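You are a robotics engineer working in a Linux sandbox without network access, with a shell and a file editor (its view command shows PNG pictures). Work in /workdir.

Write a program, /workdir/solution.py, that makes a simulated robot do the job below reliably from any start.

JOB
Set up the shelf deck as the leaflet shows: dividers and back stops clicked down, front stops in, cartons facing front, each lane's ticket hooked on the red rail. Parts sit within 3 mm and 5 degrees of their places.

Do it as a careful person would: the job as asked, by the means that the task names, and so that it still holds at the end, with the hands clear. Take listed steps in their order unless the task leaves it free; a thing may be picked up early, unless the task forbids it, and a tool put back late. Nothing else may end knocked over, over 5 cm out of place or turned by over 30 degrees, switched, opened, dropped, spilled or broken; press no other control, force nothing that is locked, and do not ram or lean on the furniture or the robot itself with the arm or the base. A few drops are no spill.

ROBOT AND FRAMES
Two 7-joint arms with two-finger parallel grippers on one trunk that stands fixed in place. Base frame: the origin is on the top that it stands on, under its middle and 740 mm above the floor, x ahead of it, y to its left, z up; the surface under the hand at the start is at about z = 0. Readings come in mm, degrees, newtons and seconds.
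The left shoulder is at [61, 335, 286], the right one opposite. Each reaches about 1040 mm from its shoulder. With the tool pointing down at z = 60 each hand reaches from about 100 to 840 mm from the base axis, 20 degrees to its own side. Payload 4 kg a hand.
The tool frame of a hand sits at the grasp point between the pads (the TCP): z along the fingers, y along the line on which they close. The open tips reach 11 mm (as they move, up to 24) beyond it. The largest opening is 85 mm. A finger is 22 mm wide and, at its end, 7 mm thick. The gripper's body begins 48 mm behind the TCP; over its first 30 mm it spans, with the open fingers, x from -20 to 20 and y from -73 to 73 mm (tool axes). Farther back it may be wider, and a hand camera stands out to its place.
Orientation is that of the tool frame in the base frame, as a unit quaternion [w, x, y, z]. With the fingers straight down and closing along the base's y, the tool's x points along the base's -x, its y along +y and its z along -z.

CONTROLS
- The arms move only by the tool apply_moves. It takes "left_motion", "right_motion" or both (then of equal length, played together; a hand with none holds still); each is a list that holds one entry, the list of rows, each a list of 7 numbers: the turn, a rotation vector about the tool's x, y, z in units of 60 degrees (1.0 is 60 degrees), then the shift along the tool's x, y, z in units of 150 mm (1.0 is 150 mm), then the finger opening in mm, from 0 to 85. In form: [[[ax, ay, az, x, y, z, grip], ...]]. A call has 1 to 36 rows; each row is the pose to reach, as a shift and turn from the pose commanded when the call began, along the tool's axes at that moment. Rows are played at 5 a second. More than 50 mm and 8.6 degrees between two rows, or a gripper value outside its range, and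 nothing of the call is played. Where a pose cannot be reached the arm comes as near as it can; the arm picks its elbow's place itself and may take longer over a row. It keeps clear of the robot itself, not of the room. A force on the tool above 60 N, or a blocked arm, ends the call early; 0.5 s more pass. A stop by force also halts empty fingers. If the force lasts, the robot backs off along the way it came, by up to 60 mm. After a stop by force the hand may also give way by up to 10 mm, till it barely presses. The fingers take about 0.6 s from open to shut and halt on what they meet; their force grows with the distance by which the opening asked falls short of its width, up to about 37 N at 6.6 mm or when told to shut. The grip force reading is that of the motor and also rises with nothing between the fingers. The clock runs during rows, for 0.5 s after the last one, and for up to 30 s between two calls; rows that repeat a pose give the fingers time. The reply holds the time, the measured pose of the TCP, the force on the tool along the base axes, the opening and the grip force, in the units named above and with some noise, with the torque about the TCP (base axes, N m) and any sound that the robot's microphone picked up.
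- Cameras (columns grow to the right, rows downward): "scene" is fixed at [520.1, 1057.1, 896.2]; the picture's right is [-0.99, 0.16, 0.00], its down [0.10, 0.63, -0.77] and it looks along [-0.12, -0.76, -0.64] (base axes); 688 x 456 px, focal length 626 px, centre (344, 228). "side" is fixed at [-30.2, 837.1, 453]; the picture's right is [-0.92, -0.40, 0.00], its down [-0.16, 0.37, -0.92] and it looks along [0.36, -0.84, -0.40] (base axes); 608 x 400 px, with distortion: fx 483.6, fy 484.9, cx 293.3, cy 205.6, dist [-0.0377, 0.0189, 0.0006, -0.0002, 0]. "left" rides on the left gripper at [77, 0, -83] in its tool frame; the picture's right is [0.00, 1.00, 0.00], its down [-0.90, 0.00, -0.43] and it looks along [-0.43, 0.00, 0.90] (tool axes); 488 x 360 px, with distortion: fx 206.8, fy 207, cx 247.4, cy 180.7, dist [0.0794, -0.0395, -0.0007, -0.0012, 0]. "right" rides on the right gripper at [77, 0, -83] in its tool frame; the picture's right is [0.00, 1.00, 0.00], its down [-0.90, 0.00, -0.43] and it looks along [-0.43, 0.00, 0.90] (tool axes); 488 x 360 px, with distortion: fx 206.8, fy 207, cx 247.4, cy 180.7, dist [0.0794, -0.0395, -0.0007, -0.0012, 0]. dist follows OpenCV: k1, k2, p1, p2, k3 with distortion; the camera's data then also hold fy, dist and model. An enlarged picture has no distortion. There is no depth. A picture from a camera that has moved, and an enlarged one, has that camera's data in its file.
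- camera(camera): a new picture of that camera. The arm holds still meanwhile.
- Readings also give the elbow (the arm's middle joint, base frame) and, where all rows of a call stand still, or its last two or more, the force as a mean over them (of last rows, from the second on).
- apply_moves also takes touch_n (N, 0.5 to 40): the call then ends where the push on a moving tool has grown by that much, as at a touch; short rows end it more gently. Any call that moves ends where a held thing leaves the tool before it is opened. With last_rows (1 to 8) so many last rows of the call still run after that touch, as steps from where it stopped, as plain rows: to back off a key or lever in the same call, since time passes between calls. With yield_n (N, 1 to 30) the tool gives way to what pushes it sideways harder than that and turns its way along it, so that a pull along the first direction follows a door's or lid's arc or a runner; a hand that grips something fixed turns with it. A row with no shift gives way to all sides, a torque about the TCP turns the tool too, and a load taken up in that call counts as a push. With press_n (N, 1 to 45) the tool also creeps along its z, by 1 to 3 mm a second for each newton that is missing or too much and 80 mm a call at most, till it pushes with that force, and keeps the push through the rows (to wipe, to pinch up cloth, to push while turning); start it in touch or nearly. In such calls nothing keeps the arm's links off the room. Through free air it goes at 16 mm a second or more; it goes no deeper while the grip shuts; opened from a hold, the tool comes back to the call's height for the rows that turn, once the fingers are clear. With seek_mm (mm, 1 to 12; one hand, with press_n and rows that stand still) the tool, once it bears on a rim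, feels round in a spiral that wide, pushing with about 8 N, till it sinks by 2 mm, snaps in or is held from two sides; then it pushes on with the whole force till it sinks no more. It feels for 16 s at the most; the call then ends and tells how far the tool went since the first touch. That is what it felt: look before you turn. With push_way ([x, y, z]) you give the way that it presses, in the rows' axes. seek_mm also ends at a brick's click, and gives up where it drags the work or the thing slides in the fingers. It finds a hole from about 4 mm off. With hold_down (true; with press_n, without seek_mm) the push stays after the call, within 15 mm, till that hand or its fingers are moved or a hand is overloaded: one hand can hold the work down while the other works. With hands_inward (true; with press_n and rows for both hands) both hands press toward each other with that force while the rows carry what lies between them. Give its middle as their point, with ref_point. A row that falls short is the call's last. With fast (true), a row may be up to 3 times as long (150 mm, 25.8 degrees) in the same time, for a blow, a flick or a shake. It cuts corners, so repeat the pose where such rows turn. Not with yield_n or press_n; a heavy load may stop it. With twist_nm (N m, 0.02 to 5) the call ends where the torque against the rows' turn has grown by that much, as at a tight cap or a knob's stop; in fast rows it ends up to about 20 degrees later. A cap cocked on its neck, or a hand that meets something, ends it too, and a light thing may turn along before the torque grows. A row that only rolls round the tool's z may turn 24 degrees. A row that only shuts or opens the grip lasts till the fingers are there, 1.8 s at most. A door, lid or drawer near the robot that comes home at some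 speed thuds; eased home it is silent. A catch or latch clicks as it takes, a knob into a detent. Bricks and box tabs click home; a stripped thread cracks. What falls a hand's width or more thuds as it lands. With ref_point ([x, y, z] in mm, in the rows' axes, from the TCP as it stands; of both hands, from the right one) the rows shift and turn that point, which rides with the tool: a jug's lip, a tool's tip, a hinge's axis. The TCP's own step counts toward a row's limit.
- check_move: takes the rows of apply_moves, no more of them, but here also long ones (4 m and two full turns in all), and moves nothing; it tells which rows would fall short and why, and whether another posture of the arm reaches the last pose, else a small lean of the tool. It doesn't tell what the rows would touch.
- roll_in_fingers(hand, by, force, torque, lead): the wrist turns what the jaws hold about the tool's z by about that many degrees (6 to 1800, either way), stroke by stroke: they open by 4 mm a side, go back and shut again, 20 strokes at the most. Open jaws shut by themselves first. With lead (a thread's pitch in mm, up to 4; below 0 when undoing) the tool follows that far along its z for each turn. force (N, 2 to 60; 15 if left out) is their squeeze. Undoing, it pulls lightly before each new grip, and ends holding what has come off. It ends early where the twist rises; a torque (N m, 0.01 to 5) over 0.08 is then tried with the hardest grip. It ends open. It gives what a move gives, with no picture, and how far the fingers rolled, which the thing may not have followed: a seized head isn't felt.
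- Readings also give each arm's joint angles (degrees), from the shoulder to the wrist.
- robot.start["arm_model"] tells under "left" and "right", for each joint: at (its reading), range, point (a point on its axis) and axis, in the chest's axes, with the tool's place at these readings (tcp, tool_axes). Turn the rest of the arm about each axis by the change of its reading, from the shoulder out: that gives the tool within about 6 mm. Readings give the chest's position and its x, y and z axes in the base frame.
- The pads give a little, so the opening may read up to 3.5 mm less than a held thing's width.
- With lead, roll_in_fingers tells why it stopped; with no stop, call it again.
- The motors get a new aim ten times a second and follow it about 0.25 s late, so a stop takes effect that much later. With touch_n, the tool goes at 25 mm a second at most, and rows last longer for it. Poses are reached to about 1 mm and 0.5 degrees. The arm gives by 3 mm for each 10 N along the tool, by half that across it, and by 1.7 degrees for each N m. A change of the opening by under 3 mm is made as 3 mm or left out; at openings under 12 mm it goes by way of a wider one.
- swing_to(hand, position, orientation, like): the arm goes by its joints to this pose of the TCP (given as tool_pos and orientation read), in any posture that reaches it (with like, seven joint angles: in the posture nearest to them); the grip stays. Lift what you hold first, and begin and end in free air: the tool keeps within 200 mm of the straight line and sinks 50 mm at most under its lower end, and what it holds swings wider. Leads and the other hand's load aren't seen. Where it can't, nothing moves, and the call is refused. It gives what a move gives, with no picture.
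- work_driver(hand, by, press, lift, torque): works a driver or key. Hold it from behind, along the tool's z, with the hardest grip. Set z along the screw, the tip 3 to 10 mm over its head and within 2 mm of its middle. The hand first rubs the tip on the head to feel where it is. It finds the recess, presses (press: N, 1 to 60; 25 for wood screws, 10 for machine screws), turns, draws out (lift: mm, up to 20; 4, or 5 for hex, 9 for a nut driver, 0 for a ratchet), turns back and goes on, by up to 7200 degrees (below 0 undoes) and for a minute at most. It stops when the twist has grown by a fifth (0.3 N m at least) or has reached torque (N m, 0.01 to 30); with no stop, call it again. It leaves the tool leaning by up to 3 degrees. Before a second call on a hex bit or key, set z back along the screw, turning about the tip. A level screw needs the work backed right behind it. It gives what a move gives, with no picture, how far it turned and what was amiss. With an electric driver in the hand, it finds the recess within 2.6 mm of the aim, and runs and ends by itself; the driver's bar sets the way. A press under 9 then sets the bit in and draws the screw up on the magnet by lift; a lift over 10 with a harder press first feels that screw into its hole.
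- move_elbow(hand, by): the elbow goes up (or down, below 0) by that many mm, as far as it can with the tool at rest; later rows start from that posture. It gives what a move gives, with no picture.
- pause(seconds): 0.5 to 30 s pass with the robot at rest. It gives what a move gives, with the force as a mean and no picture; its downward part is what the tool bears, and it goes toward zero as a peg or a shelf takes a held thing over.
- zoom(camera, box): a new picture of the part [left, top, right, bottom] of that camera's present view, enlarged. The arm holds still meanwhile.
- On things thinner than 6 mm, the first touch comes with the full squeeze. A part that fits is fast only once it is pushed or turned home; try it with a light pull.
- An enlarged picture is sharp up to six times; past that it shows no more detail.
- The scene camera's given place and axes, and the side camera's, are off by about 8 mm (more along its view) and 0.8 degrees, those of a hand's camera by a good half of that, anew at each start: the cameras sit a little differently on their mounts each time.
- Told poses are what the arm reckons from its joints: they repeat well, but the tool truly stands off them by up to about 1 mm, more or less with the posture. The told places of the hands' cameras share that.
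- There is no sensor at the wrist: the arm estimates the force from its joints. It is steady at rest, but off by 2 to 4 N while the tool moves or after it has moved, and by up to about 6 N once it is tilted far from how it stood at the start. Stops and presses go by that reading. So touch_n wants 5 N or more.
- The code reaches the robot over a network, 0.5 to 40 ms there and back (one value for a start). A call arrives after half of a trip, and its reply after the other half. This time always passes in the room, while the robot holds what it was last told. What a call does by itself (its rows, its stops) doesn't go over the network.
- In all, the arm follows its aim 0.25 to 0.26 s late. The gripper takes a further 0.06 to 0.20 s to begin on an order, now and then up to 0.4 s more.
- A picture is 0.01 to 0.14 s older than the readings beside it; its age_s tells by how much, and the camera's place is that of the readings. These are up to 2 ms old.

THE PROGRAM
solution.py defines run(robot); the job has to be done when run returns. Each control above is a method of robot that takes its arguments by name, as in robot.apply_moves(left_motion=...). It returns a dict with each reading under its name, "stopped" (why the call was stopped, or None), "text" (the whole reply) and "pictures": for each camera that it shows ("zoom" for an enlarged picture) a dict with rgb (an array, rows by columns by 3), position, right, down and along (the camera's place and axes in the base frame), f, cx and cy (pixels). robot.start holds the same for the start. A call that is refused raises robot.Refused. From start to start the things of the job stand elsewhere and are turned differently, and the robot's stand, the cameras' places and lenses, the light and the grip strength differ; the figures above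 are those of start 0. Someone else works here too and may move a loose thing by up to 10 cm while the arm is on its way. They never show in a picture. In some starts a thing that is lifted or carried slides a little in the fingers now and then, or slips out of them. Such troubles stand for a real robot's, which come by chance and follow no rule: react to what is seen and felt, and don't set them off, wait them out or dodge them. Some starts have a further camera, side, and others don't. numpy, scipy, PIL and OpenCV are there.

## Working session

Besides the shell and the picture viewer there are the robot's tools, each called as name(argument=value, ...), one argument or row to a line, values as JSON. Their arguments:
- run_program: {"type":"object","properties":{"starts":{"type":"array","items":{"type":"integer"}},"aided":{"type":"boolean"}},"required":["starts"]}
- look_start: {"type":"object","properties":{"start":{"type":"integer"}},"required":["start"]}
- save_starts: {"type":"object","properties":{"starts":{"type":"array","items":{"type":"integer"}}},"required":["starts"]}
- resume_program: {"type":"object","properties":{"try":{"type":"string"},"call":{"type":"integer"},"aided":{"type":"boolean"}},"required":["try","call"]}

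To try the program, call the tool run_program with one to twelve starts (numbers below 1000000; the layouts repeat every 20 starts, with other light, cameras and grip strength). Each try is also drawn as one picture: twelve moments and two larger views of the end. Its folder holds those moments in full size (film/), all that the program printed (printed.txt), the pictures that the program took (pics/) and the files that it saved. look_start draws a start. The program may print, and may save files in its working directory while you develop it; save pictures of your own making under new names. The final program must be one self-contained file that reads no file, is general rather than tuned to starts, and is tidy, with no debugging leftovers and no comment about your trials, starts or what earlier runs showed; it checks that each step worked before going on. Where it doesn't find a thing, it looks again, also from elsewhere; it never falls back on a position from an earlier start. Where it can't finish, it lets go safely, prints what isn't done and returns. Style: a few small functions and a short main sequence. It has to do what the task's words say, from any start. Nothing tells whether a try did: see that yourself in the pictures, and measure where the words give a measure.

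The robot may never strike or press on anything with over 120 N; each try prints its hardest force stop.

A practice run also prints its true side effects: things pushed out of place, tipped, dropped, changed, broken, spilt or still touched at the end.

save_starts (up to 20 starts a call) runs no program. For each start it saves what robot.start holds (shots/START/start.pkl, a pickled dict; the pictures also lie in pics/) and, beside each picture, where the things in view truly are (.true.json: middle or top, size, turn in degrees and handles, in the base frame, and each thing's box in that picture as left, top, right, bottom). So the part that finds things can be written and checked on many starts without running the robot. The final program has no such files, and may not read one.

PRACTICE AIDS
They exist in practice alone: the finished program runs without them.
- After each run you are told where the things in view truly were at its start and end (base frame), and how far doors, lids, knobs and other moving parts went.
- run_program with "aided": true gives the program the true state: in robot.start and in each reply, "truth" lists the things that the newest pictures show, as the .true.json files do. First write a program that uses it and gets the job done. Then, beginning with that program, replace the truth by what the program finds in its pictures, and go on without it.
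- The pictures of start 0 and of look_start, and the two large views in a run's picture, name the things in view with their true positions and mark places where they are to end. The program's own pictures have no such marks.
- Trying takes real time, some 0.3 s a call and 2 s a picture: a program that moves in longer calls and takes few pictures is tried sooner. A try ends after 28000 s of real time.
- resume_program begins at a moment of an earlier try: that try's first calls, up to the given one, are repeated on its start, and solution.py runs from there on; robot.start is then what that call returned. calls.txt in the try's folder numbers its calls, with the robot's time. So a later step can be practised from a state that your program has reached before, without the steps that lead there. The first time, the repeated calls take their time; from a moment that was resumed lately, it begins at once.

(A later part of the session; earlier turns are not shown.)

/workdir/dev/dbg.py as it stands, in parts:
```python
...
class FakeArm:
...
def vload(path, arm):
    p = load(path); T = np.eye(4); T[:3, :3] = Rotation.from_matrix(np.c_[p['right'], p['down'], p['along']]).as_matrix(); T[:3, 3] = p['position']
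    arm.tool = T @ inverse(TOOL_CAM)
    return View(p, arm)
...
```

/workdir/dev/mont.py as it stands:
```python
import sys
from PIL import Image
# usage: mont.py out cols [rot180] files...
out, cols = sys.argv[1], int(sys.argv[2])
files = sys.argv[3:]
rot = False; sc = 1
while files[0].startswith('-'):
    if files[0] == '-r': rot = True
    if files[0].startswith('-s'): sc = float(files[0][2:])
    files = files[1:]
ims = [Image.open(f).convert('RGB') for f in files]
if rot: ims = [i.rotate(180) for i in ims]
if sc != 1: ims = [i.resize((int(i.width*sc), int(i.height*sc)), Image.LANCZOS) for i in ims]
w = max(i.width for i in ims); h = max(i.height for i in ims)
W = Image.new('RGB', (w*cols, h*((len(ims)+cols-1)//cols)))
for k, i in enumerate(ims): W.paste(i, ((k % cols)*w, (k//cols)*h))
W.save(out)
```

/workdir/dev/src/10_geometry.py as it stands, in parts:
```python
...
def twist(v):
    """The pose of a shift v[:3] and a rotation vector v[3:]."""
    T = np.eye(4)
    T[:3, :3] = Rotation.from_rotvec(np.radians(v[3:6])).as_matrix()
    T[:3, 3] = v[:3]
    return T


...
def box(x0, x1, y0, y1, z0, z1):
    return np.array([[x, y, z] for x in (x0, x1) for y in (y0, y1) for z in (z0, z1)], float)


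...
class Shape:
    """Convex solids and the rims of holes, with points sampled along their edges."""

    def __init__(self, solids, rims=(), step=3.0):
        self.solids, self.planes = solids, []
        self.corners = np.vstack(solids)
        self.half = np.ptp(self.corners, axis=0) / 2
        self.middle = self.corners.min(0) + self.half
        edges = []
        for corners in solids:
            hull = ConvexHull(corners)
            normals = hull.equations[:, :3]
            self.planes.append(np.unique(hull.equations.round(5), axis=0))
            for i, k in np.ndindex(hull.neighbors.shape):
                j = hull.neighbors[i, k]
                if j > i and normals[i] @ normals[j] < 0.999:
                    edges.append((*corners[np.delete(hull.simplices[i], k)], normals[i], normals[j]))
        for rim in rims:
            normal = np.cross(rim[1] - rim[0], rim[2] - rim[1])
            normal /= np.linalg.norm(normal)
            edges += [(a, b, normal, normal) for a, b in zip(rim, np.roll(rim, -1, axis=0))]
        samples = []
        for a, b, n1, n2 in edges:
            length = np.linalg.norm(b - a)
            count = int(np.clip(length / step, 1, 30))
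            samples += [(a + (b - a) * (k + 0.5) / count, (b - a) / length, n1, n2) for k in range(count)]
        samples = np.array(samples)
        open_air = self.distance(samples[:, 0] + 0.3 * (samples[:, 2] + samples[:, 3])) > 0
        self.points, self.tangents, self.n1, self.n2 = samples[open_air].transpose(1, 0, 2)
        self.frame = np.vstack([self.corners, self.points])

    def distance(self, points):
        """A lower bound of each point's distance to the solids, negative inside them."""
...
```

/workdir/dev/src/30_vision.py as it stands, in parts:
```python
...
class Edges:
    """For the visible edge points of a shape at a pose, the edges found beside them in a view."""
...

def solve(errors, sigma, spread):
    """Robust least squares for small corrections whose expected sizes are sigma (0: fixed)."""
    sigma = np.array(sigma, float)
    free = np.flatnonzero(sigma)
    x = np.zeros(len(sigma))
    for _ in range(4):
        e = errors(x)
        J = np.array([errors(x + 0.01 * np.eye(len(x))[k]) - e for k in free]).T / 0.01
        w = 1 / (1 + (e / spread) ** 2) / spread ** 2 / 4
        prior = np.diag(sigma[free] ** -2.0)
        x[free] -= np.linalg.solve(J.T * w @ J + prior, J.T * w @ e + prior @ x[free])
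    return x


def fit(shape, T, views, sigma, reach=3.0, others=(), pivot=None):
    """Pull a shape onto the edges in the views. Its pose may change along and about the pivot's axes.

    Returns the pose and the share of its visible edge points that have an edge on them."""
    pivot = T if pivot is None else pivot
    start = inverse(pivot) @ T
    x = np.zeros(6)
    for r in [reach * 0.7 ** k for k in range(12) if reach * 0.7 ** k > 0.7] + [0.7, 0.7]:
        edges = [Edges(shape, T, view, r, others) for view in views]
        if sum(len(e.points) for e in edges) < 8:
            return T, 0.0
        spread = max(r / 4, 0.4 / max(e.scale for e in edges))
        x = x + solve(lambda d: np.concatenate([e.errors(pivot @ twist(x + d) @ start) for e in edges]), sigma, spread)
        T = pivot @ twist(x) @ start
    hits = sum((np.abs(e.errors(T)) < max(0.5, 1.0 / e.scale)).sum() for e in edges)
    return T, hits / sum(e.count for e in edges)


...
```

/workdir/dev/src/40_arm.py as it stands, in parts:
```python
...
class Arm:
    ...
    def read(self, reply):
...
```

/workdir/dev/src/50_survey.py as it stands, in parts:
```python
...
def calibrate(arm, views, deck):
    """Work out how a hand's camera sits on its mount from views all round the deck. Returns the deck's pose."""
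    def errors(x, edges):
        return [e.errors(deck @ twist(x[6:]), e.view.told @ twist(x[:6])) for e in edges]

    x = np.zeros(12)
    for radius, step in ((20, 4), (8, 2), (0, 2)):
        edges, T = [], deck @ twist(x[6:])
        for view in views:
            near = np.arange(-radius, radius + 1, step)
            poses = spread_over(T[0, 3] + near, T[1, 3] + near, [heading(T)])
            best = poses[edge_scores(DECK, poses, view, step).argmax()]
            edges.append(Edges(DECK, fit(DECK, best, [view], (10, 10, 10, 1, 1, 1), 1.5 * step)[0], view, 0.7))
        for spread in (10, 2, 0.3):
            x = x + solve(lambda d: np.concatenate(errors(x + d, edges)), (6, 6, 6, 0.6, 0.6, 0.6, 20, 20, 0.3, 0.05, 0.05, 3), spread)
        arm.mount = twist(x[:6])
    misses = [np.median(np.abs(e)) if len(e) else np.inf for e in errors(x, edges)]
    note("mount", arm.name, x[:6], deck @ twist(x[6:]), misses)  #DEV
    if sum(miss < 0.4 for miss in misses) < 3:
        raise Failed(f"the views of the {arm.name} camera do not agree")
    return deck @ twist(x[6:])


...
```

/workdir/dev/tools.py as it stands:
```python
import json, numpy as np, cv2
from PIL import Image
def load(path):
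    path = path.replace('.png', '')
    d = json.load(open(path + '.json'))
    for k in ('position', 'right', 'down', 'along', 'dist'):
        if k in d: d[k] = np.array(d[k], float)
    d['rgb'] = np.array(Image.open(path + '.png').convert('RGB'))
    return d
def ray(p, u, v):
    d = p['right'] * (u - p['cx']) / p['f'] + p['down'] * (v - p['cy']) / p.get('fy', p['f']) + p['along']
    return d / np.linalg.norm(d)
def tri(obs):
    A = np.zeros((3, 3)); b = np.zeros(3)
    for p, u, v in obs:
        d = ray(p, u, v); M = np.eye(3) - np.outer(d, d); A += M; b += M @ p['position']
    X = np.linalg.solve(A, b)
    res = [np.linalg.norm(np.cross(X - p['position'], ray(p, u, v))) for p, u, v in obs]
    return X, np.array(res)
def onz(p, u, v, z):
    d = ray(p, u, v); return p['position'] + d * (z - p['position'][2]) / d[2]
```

View /workdir/view/a.png

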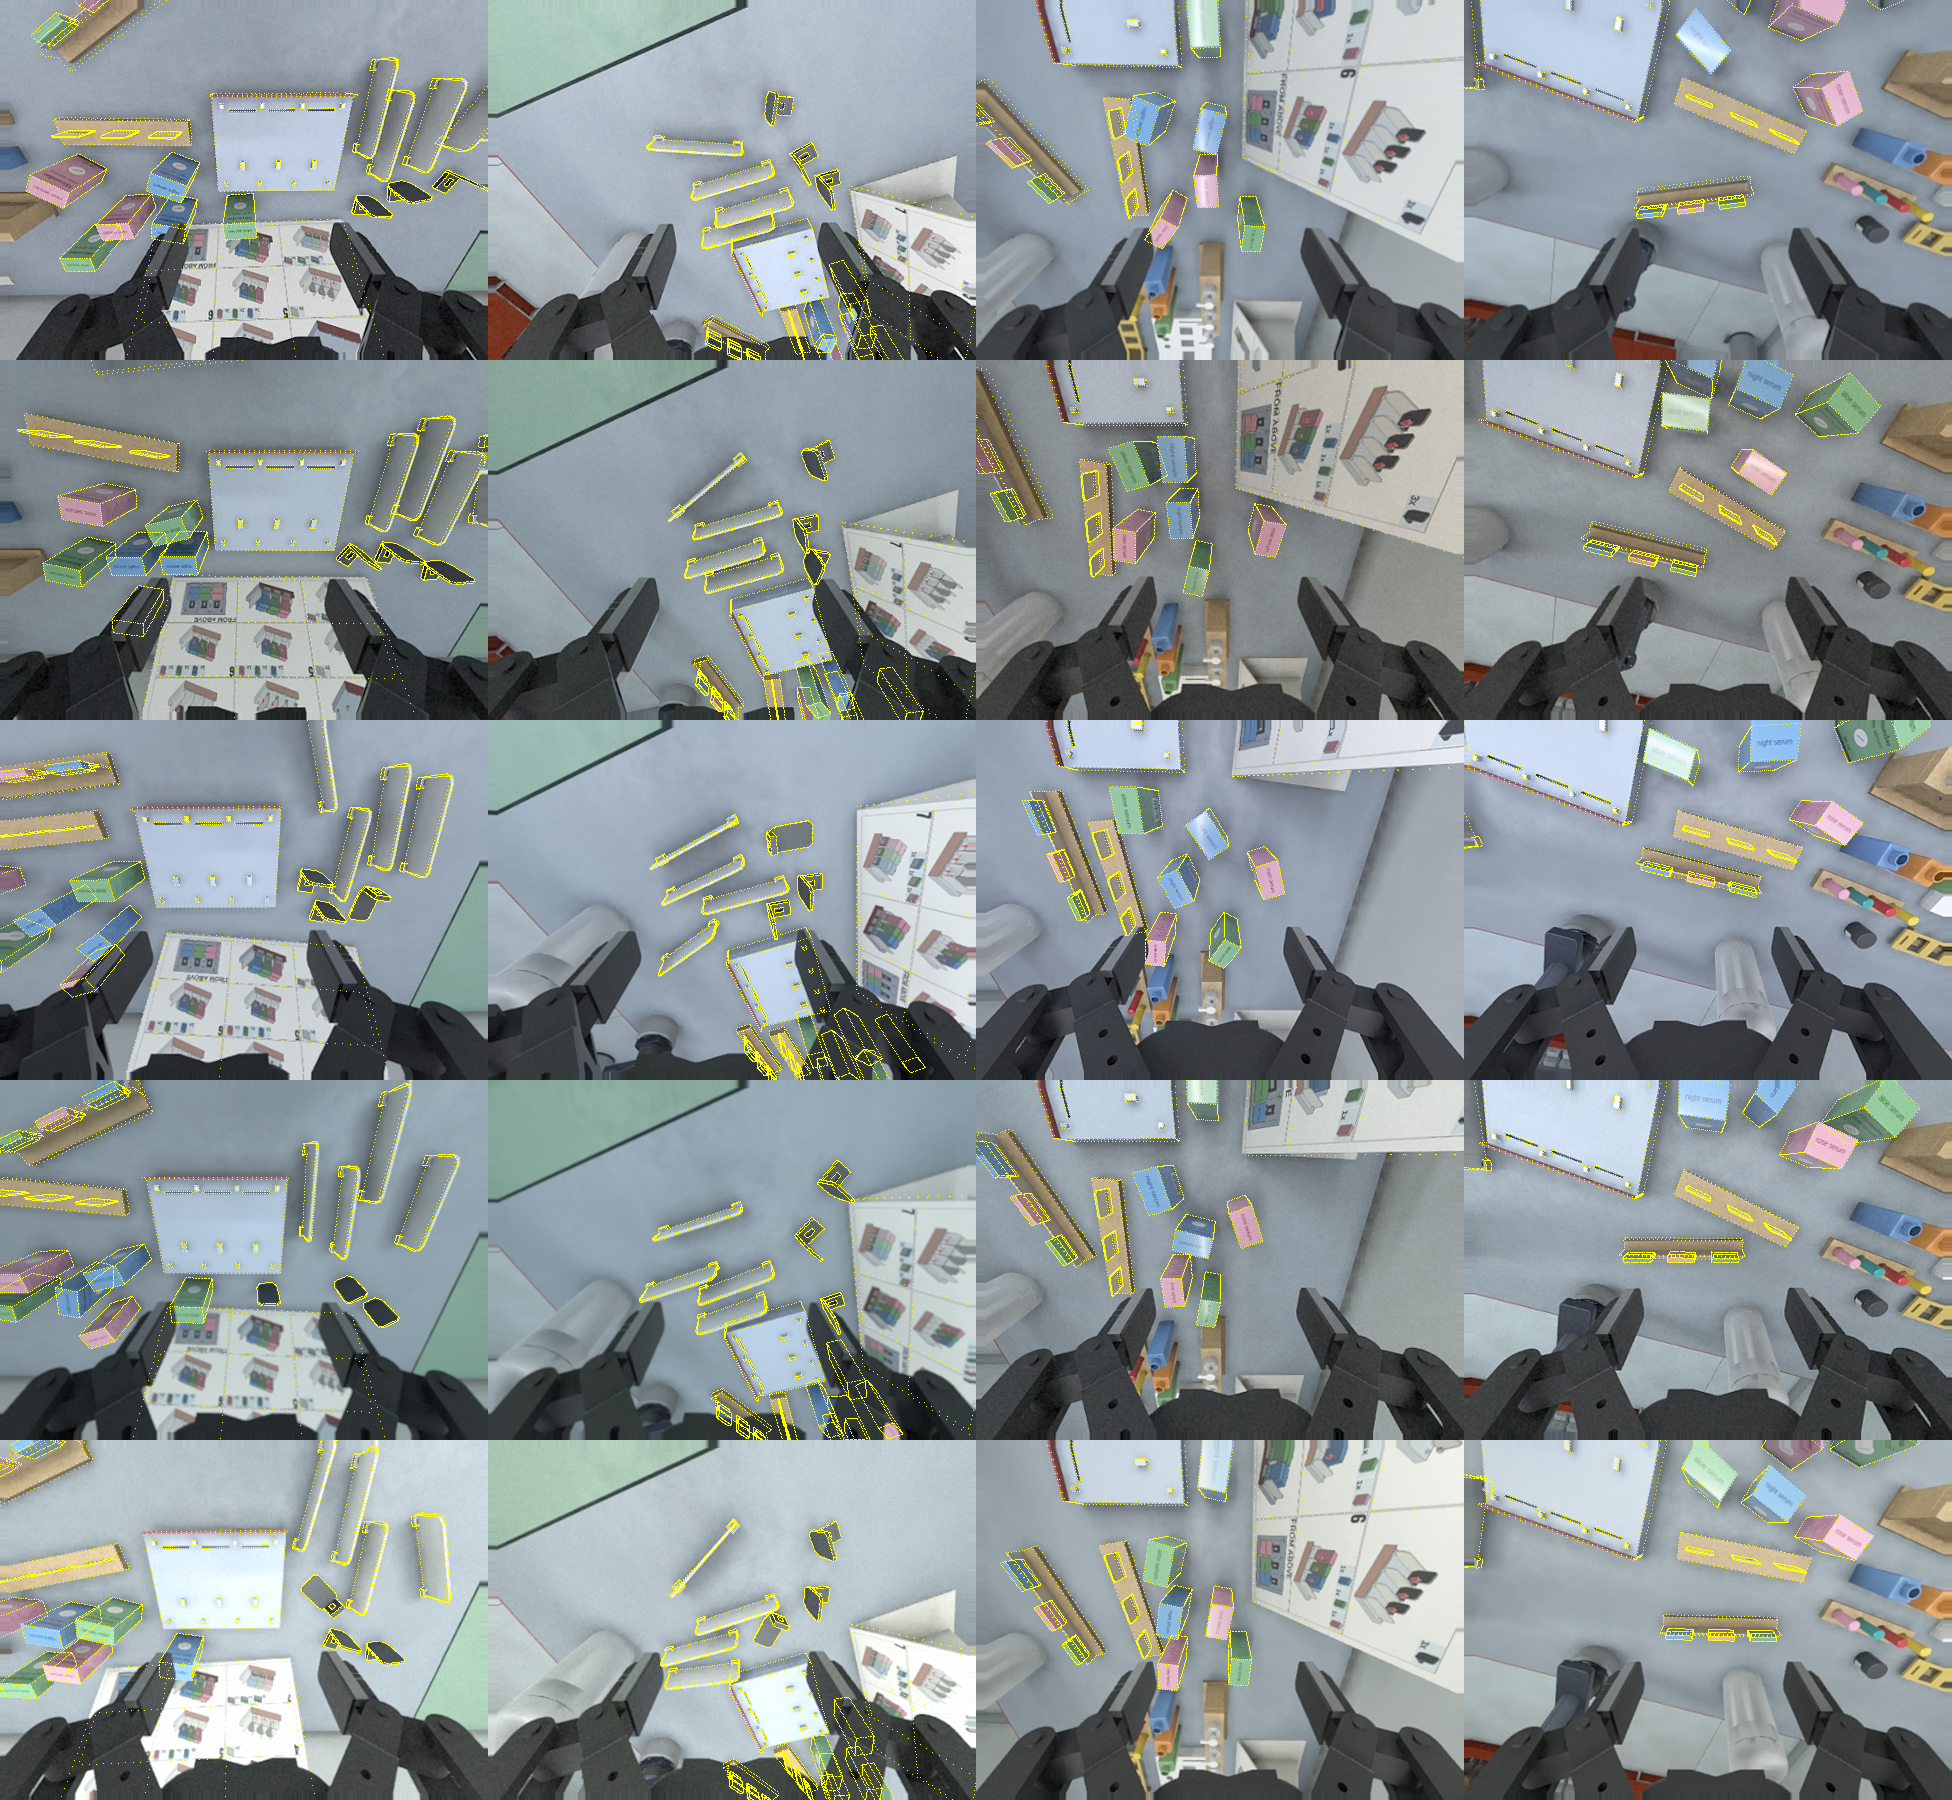

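```bash
cd /workdir/runs/012_start0; python3 ../../dev/mont.py ../../view/a.png 2 s434_hold*.jpg s363_hold* s319_hold* s426_pick* s256_hold* s277_hold* s307_sits* s194_hold*
```

```text
(no output)
```

View /workdir/view/a.png

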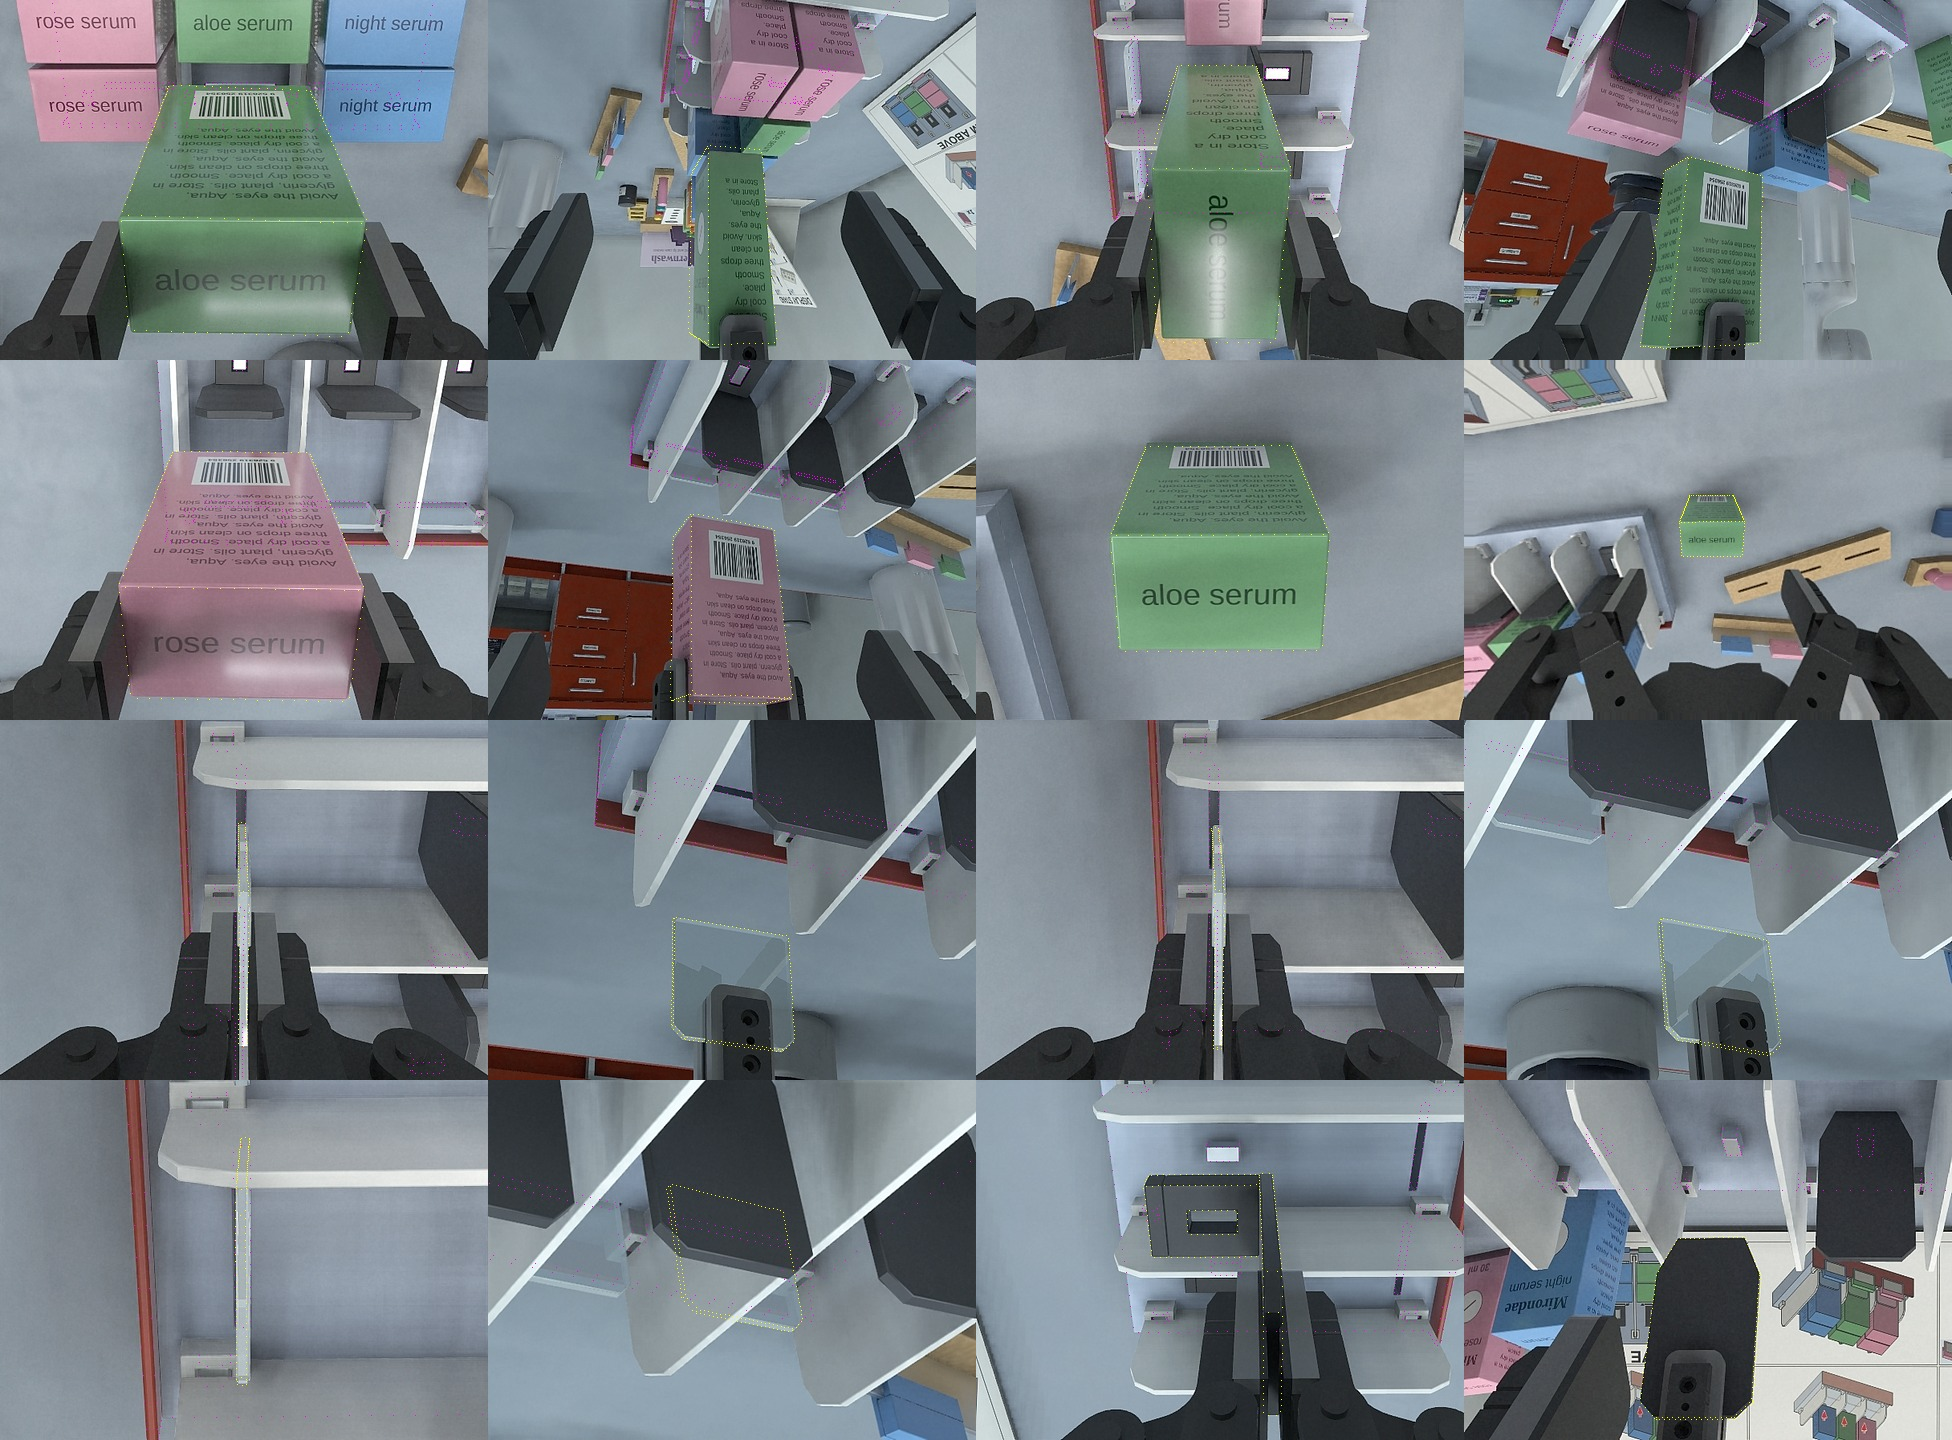

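```bash
cd /workdir; df -h /workdir | tail -1; du -sh runs/012_start0; ls runs/012_start0/pics | head -12; cat runs/012_start0/pics/$(ls runs/012_start0/pics | grep zoom.json | sed -n 3p)
python3 - <<'E'
p='dev/src/30_vision.py'; s=open(p).read()
a=s.index("def solve("); b=s.index("def fit(")
s=s[:a]+'''def solve(errors, x, sigma, spread):
    """Robust least squares, from x on, for small corrections whose expected sizes are sigma (0: fixed).

    Neighbouring edge points err alike, so that each counts for a fraction of a measurement."""
    sigma, x = np.array(sigma, float), x.copy()
    free = np.flatnonzero(sigma)
    for _ in range(4):
        e = errors(x)
        J = np.array([errors(x + 0.01 * np.eye(len(x))[k]) - e for k in free]).T / 0.01
        w = 1 / (1 + (e / spread) ** 2) / max(spread, 0.3) ** 2 / 12
        prior = np.diag(sigma[free] ** -2.0)
        x[free] -= np.linalg.solve(J.T * w @ J + prior, J.T * w @ e + prior @ x[free])
    return x


'''+s[b:]
s=s.replace("x = x + solve(lambda d: np.concatenate([e.errors(pivot @ twist(x + d) @ start) for e in edges]), sigma, spread)","x = solve(lambda v: np.concatenate([e.errors(pivot @ twist(v) @ start) for e in edges]), x, sigma, spread)")
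open(p,'w').write(s)
p='dev/src/50_survey.py'; s=open(p).read()
s=s.replace("x = x + solve(lambda d: np.concatenate(errors(x + d, edges)), (6,","x = solve(lambda v: np.concatenate(errors(v, edges)), x, (6,")
open(p,'w').write(s)
p='dev/src/10_geometry.py'; s=open(p).read()
s=s.replace("def __init__(self, solids, rims=(), step=3.0):","def __init__(self, solids, rims=(), step=3.0, bevel=0.0):")
s=s.replace("        self.frame = np.vstack([self.corners, self.points])\n","        self.frame = np.vstack([self.corners, self.points])\n        self.points = self.points - bevel * (self.n1 + self.n2)\n")
open(p,'w').write(s)
E
cat > dev/t15.py <<'E'
import sys; sys.path.insert(0,'dev')
from data import *
import dbg
# carton bevel from the pick views of run 012
st=pickle.load(open('runs/012_start0/state422.pkl','rb')); st0=pickle.load(open('runs/012_start0/state066.pkl','rb'))
arm=FakeArm(st['mounts'][1])
fs=sorted(glob.glob('runs/012_start0/pics/*_right.png'))[-6:]
zs=sorted(glob.glob('runs/012_start0/pics/*_zoom.png'))
V=[vload([z for z in zs if z<f][-1],arm) for f in fs]
C=[T for n,c,T,_ in st0['things'] if n=='carton']
for b in (0,.2,.4,.6,.8):
    sh=Shape([box(-17,17,-28,28,0,100)],bevel=b); out=[]
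    for v in V:
        T0=min(C,key=lambda T:np.linalg.norm(T[:2,3]-v.hands[0][1][:2,3]))
        T,q=fit(sh,T0,[v],(3,3,3,.01,.01,3),3.5); e=Edges(sh,T,v,.7).errors(T)
        out.append((T[2,3],np.abs(e).mean(),q))
    print(b,np.array(out).T.round(2).tolist())
E
python3 dev/t15.py
```

```text
/dev/vda        252G  1.8G   80G   3% /
46M	runs/012_start0
079_zoom.json
079_zoom.png
084_zoom.json
084_zoom.png
085_left.json
085_left.png
096_zoom.json
096_zoom.png
097_zoom.json
097_zoom.png
106_zoom.json
106_zoom.png
{"position": [446.3, 166.2, 190.9], "right": [0.0025, -1.0, 0.0025], "down": [-0.8167, -0.0006, 0.5771], "along": [-0.5771, -0.0035, -0.8167], "f": 271.1, "cx": 229.9, "cy": 168.0, "age_s": 0.081}0 [[-1.9, -2.07, -3.26, -1.73, -1.91, -1.89], [0.17, 0.2, 0.14, 0.13, 0.25, 0.16], [0.99, 0.94, 0.95, 0.99, 0.85, 0.96]]
0.2 [[0.0, -0.0, 0.0, 0.0, 0.0, -0.0], [nan, nan, nan, nan, nan, nan], [0.0, 0.0, 0.0, 0.0, 0.0, 0.0]]
0.4 [[0.0, -0.0, 0.0, 0.0, 0.0, -0.0], [nan, nan, nan, nan, nan, nan], [0.0, 0.0, 0.0, 0.0, 0.0, 0.0]]
0.6 [[0.0, -0.0, 0.0, 0.0, 0.0, -0.0], [nan, nan, nan, nan, nan, nan], [0.0, 0.0, 0.0, 0.0, 0.0, 0.0]]
0.8 [[0.0, -0.0, 0.0, 0.0, 0.0, -0.0], [nan, nan, nan, nan, nan, nan], [0.0, 0.0, 0.0, 0.0, 0.0, 0.0]]/workdir/dev/t15.py:16: RuntimeWarning: Mean of empty slice.
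  out.append((T[2,3],np.abs(e).mean(),q))
numpy/_core/_methods.py:144: RuntimeWarning: invalid value encountered in scalar divide
  ret = ret.dtype.type(ret / rcount)
```

```bash
cd /workdir && ls dev dev/src runs && wc -l dev/src/* && cat dev/build.sh dev/notes.py dev/resume.py
```

```text
dev:
_resume.py
build.sh
data.py
dbg.py
deck0.pkl
ex1.py
ex2.py
ex3.py
ex4.py
ex5.py
ex6.py
fitdev.py
lib0.py
m1.py
m2.py
m3.py
m4.py
mont.py
notes.py
resume.py
src
t1.py
t10.py
t11.py
t12.py
t13.py
t14.py
t15.py
t2.py
t3.py
t4.py
t5.py
t6.py
t7.py
t8.py
t9.py
tools.py

dev/src:
10_geometry.py
20_shapes.py
25_kinds.py
30_vision.py
35_search.py
40_arm.py
45_scene.py
50_survey.py
60_plan.py
70_handle.py
90_main.py

runs:
002_start16
003_start0
004_start2
005_start0
006_start0
007_start0
008_start3
009_start3
010_start0
010_start1
010_start10
010_start2
010_start4
010_start5
010_start6
010_start7
010_start8
010_start9
011_start0
012_start0
  163 dev/src/10_geometry.py
   59 dev/src/20_shapes.py
   84 dev/src/25_kinds.py
  180 dev/src/30_vision.py
   84 dev/src/35_search.py
  148 dev/src/40_arm.py
   73 dev/src/45_scene.py
  175 dev/src/50_survey.py
   89 dev/src/60_plan.py
  171 dev/src/70_handle.py
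   42 dev/src/90_main.py
 1268 total
#!/bin/sh
# build.sh [final] [extra.py ...]: concatenates the program's parts into solution.py; "final" drops the lines marked #DEV
cd /workdir
python3 - "$@" <<'PY'
import glob, sys
args = sys.argv[1:]
final = args[:1] == ["final"]
files = sorted(glob.glob("dev/src/*.py")) + ([] if final else ["dev/notes.py"]) + args[final:]
text = "\n\n\n".join(open(f).read().strip("\n") for f in files) + "\n"
if final:
    text = "".join(line for line in text.splitlines(True) if "#DEV" not in line)
compile(text, "solution.py", "exec")
open("solution.py", "w").write(text)
print(len(text.splitlines()), "lines")
PY
import time as _time, pickle as _pickle, warnings as _warnings
_warnings.filterwarnings('ignore', 'Gimbal')
_T0 = _time.time()
_STATE = {"clock": 0.0, "calls": 0}


def xyz(T):
    return np.r_[T[:3, 3], Rotation.from_matrix(T[:3, :3]).as_euler("xyz", degrees=True)[::-1]]


def note(*items):
    def show(v):
        if isinstance(v, np.ndarray) and v.shape == (4, 4):
            v = xyz(v)
        if isinstance(v, (np.ndarray, tuple, list)):
            return "[" + " ".join(show(a) for a in v) + "]"
        return "%.2f" % v if isinstance(v, (float, np.floating)) and abs(v) < 3 else "%.1f" % v if isinstance(v, (float, np.floating)) else str(v)
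    with open("log.txt", "a") as f:
        f.write("%4d c%-3d %5.1f " % (_time.time() - _T0, _STATE["calls"], _STATE["clock"]) + " ".join(show(v) for v in items) + "\n")


def shot(name, views, items):
    ims = []
    for view in views:
        im = np.ascontiguousarray((255 * (view.rgb / 255.) ** 0.8).astype(np.uint8))
        for shape, T in items:
            ok = shape.seen_from(apply(inverse(T), view.camera[:3, 3]))
            for u, v in np.rint(view.project(apply(T, shape.points[ok]))).astype(int):
                if 0 <= u < im.shape[1] and 0 <= v < im.shape[0]:
                    im[v, u] = (255, 255, 0) if shape is not DECK else (255, 0, 255)
        ims.append(cv2.resize(im, (488, 360)))
    cv2.imwrite("s%03d_%s.jpg" % (_STATE["calls"], name.replace(" ", "")), np.hstack(ims)[..., ::-1], [cv2.IMWRITE_JPEG_QUALITY, 92])


class Counted:
    """Counts the calls to the robot."""

    def __init__(self, robot):
        self.robot, self.start, self.Refused = robot, robot.start, robot.Refused

    def __getattr__(self, name):
        def call(**arguments):
            _STATE["calls"] += 1
            reply = getattr(self.robot, name)(**arguments)
            _STATE["clock"] = reply.get("clock", _STATE["clock"])
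            if reply.get("heard"):
                note("   heard", reply["heard"])
            if reply.get("stopped") and "as much as was asked" not in reply["stopped"]:
                note("   STOPPED", reply["stopped"][:300])
            if name == "check_move" and "fall short" in reply["text"]:
                note("   check:", reply["text"][:260])
            return reply
        return call


def keep(scene):
    """Saves what a resumed run needs."""
    state = dict(mounts=[a.mount for a in scene.arms], lens=[a.lens for a in scene.arms], eyes=[a.eye for a in scene.arms], shoulders=[a.shoulder for a in scene.arms],
                 things=[(t.kind.name, t.colour, t.pose, t.seat) for t in scene.things], lanes=getattr(scene, "lanes", None))
    _pickle.dump(state, open("state%03d.pkl" % _STATE["calls"], "wb"))
"""resume.py RUN_DIR CALL [extra.py]: builds solution.py so that it goes on from the state saved at that call"""
import sys, pickle, subprocess, base64, re
run, call = sys.argv[1], int(sys.argv[2])
st = pickle.load(open(f'/workdir/runs/{run}/state{call:03d}.pkl', 'rb'))
for l in st['lens']: l['rgb'] = l['rgb'].shape
s = int(re.search(r'start(\d+)', run).group(1))
start = pickle.load(open(f'/workdir/shots/{s % 20}/start.pkl', 'rb'))
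st['model'] = {k: start[k] for k in ('arm_model', 'chest position')}
open('/workdir/dev/_resume.py', 'w').write(f'''
import base64
_ST = _pickle.loads(base64.b64decode({base64.b64encode(pickle.dumps(st))!r}))
_run = run
def survey(scene):
    kinds = {{k.name: k for k in globals().values() if isinstance(k, Kind)}}
    for a, m, e, s in zip(scene.arms, _ST["mounts"], _ST["eyes"], _ST["shoulders"]):
        a.mount, a.eye, a.shoulder = m, e, s
    for n, c, T, seat in _ST["things"]:
        scene.add(kinds[n], T, c).seat = seat
    scene.deck = scene.things[0]
    return _ST["lanes"]
def run(robot):
    reply = robot.pause(seconds=0.5)
    for l in _ST["lens"]: l["rgb"] = np.zeros(l["rgb"], np.uint8)
    robot.start = dict(reply, pictures=dict(zip(("left", "right"), _ST["lens"])), **_ST["model"])
    _STATE["calls"] = {call} + 1
    _run(robot)
''')
subprocess.run(['sh', '/workdir/dev/build.sh', 'dev/_resume.py'] + sys.argv[3:])
```

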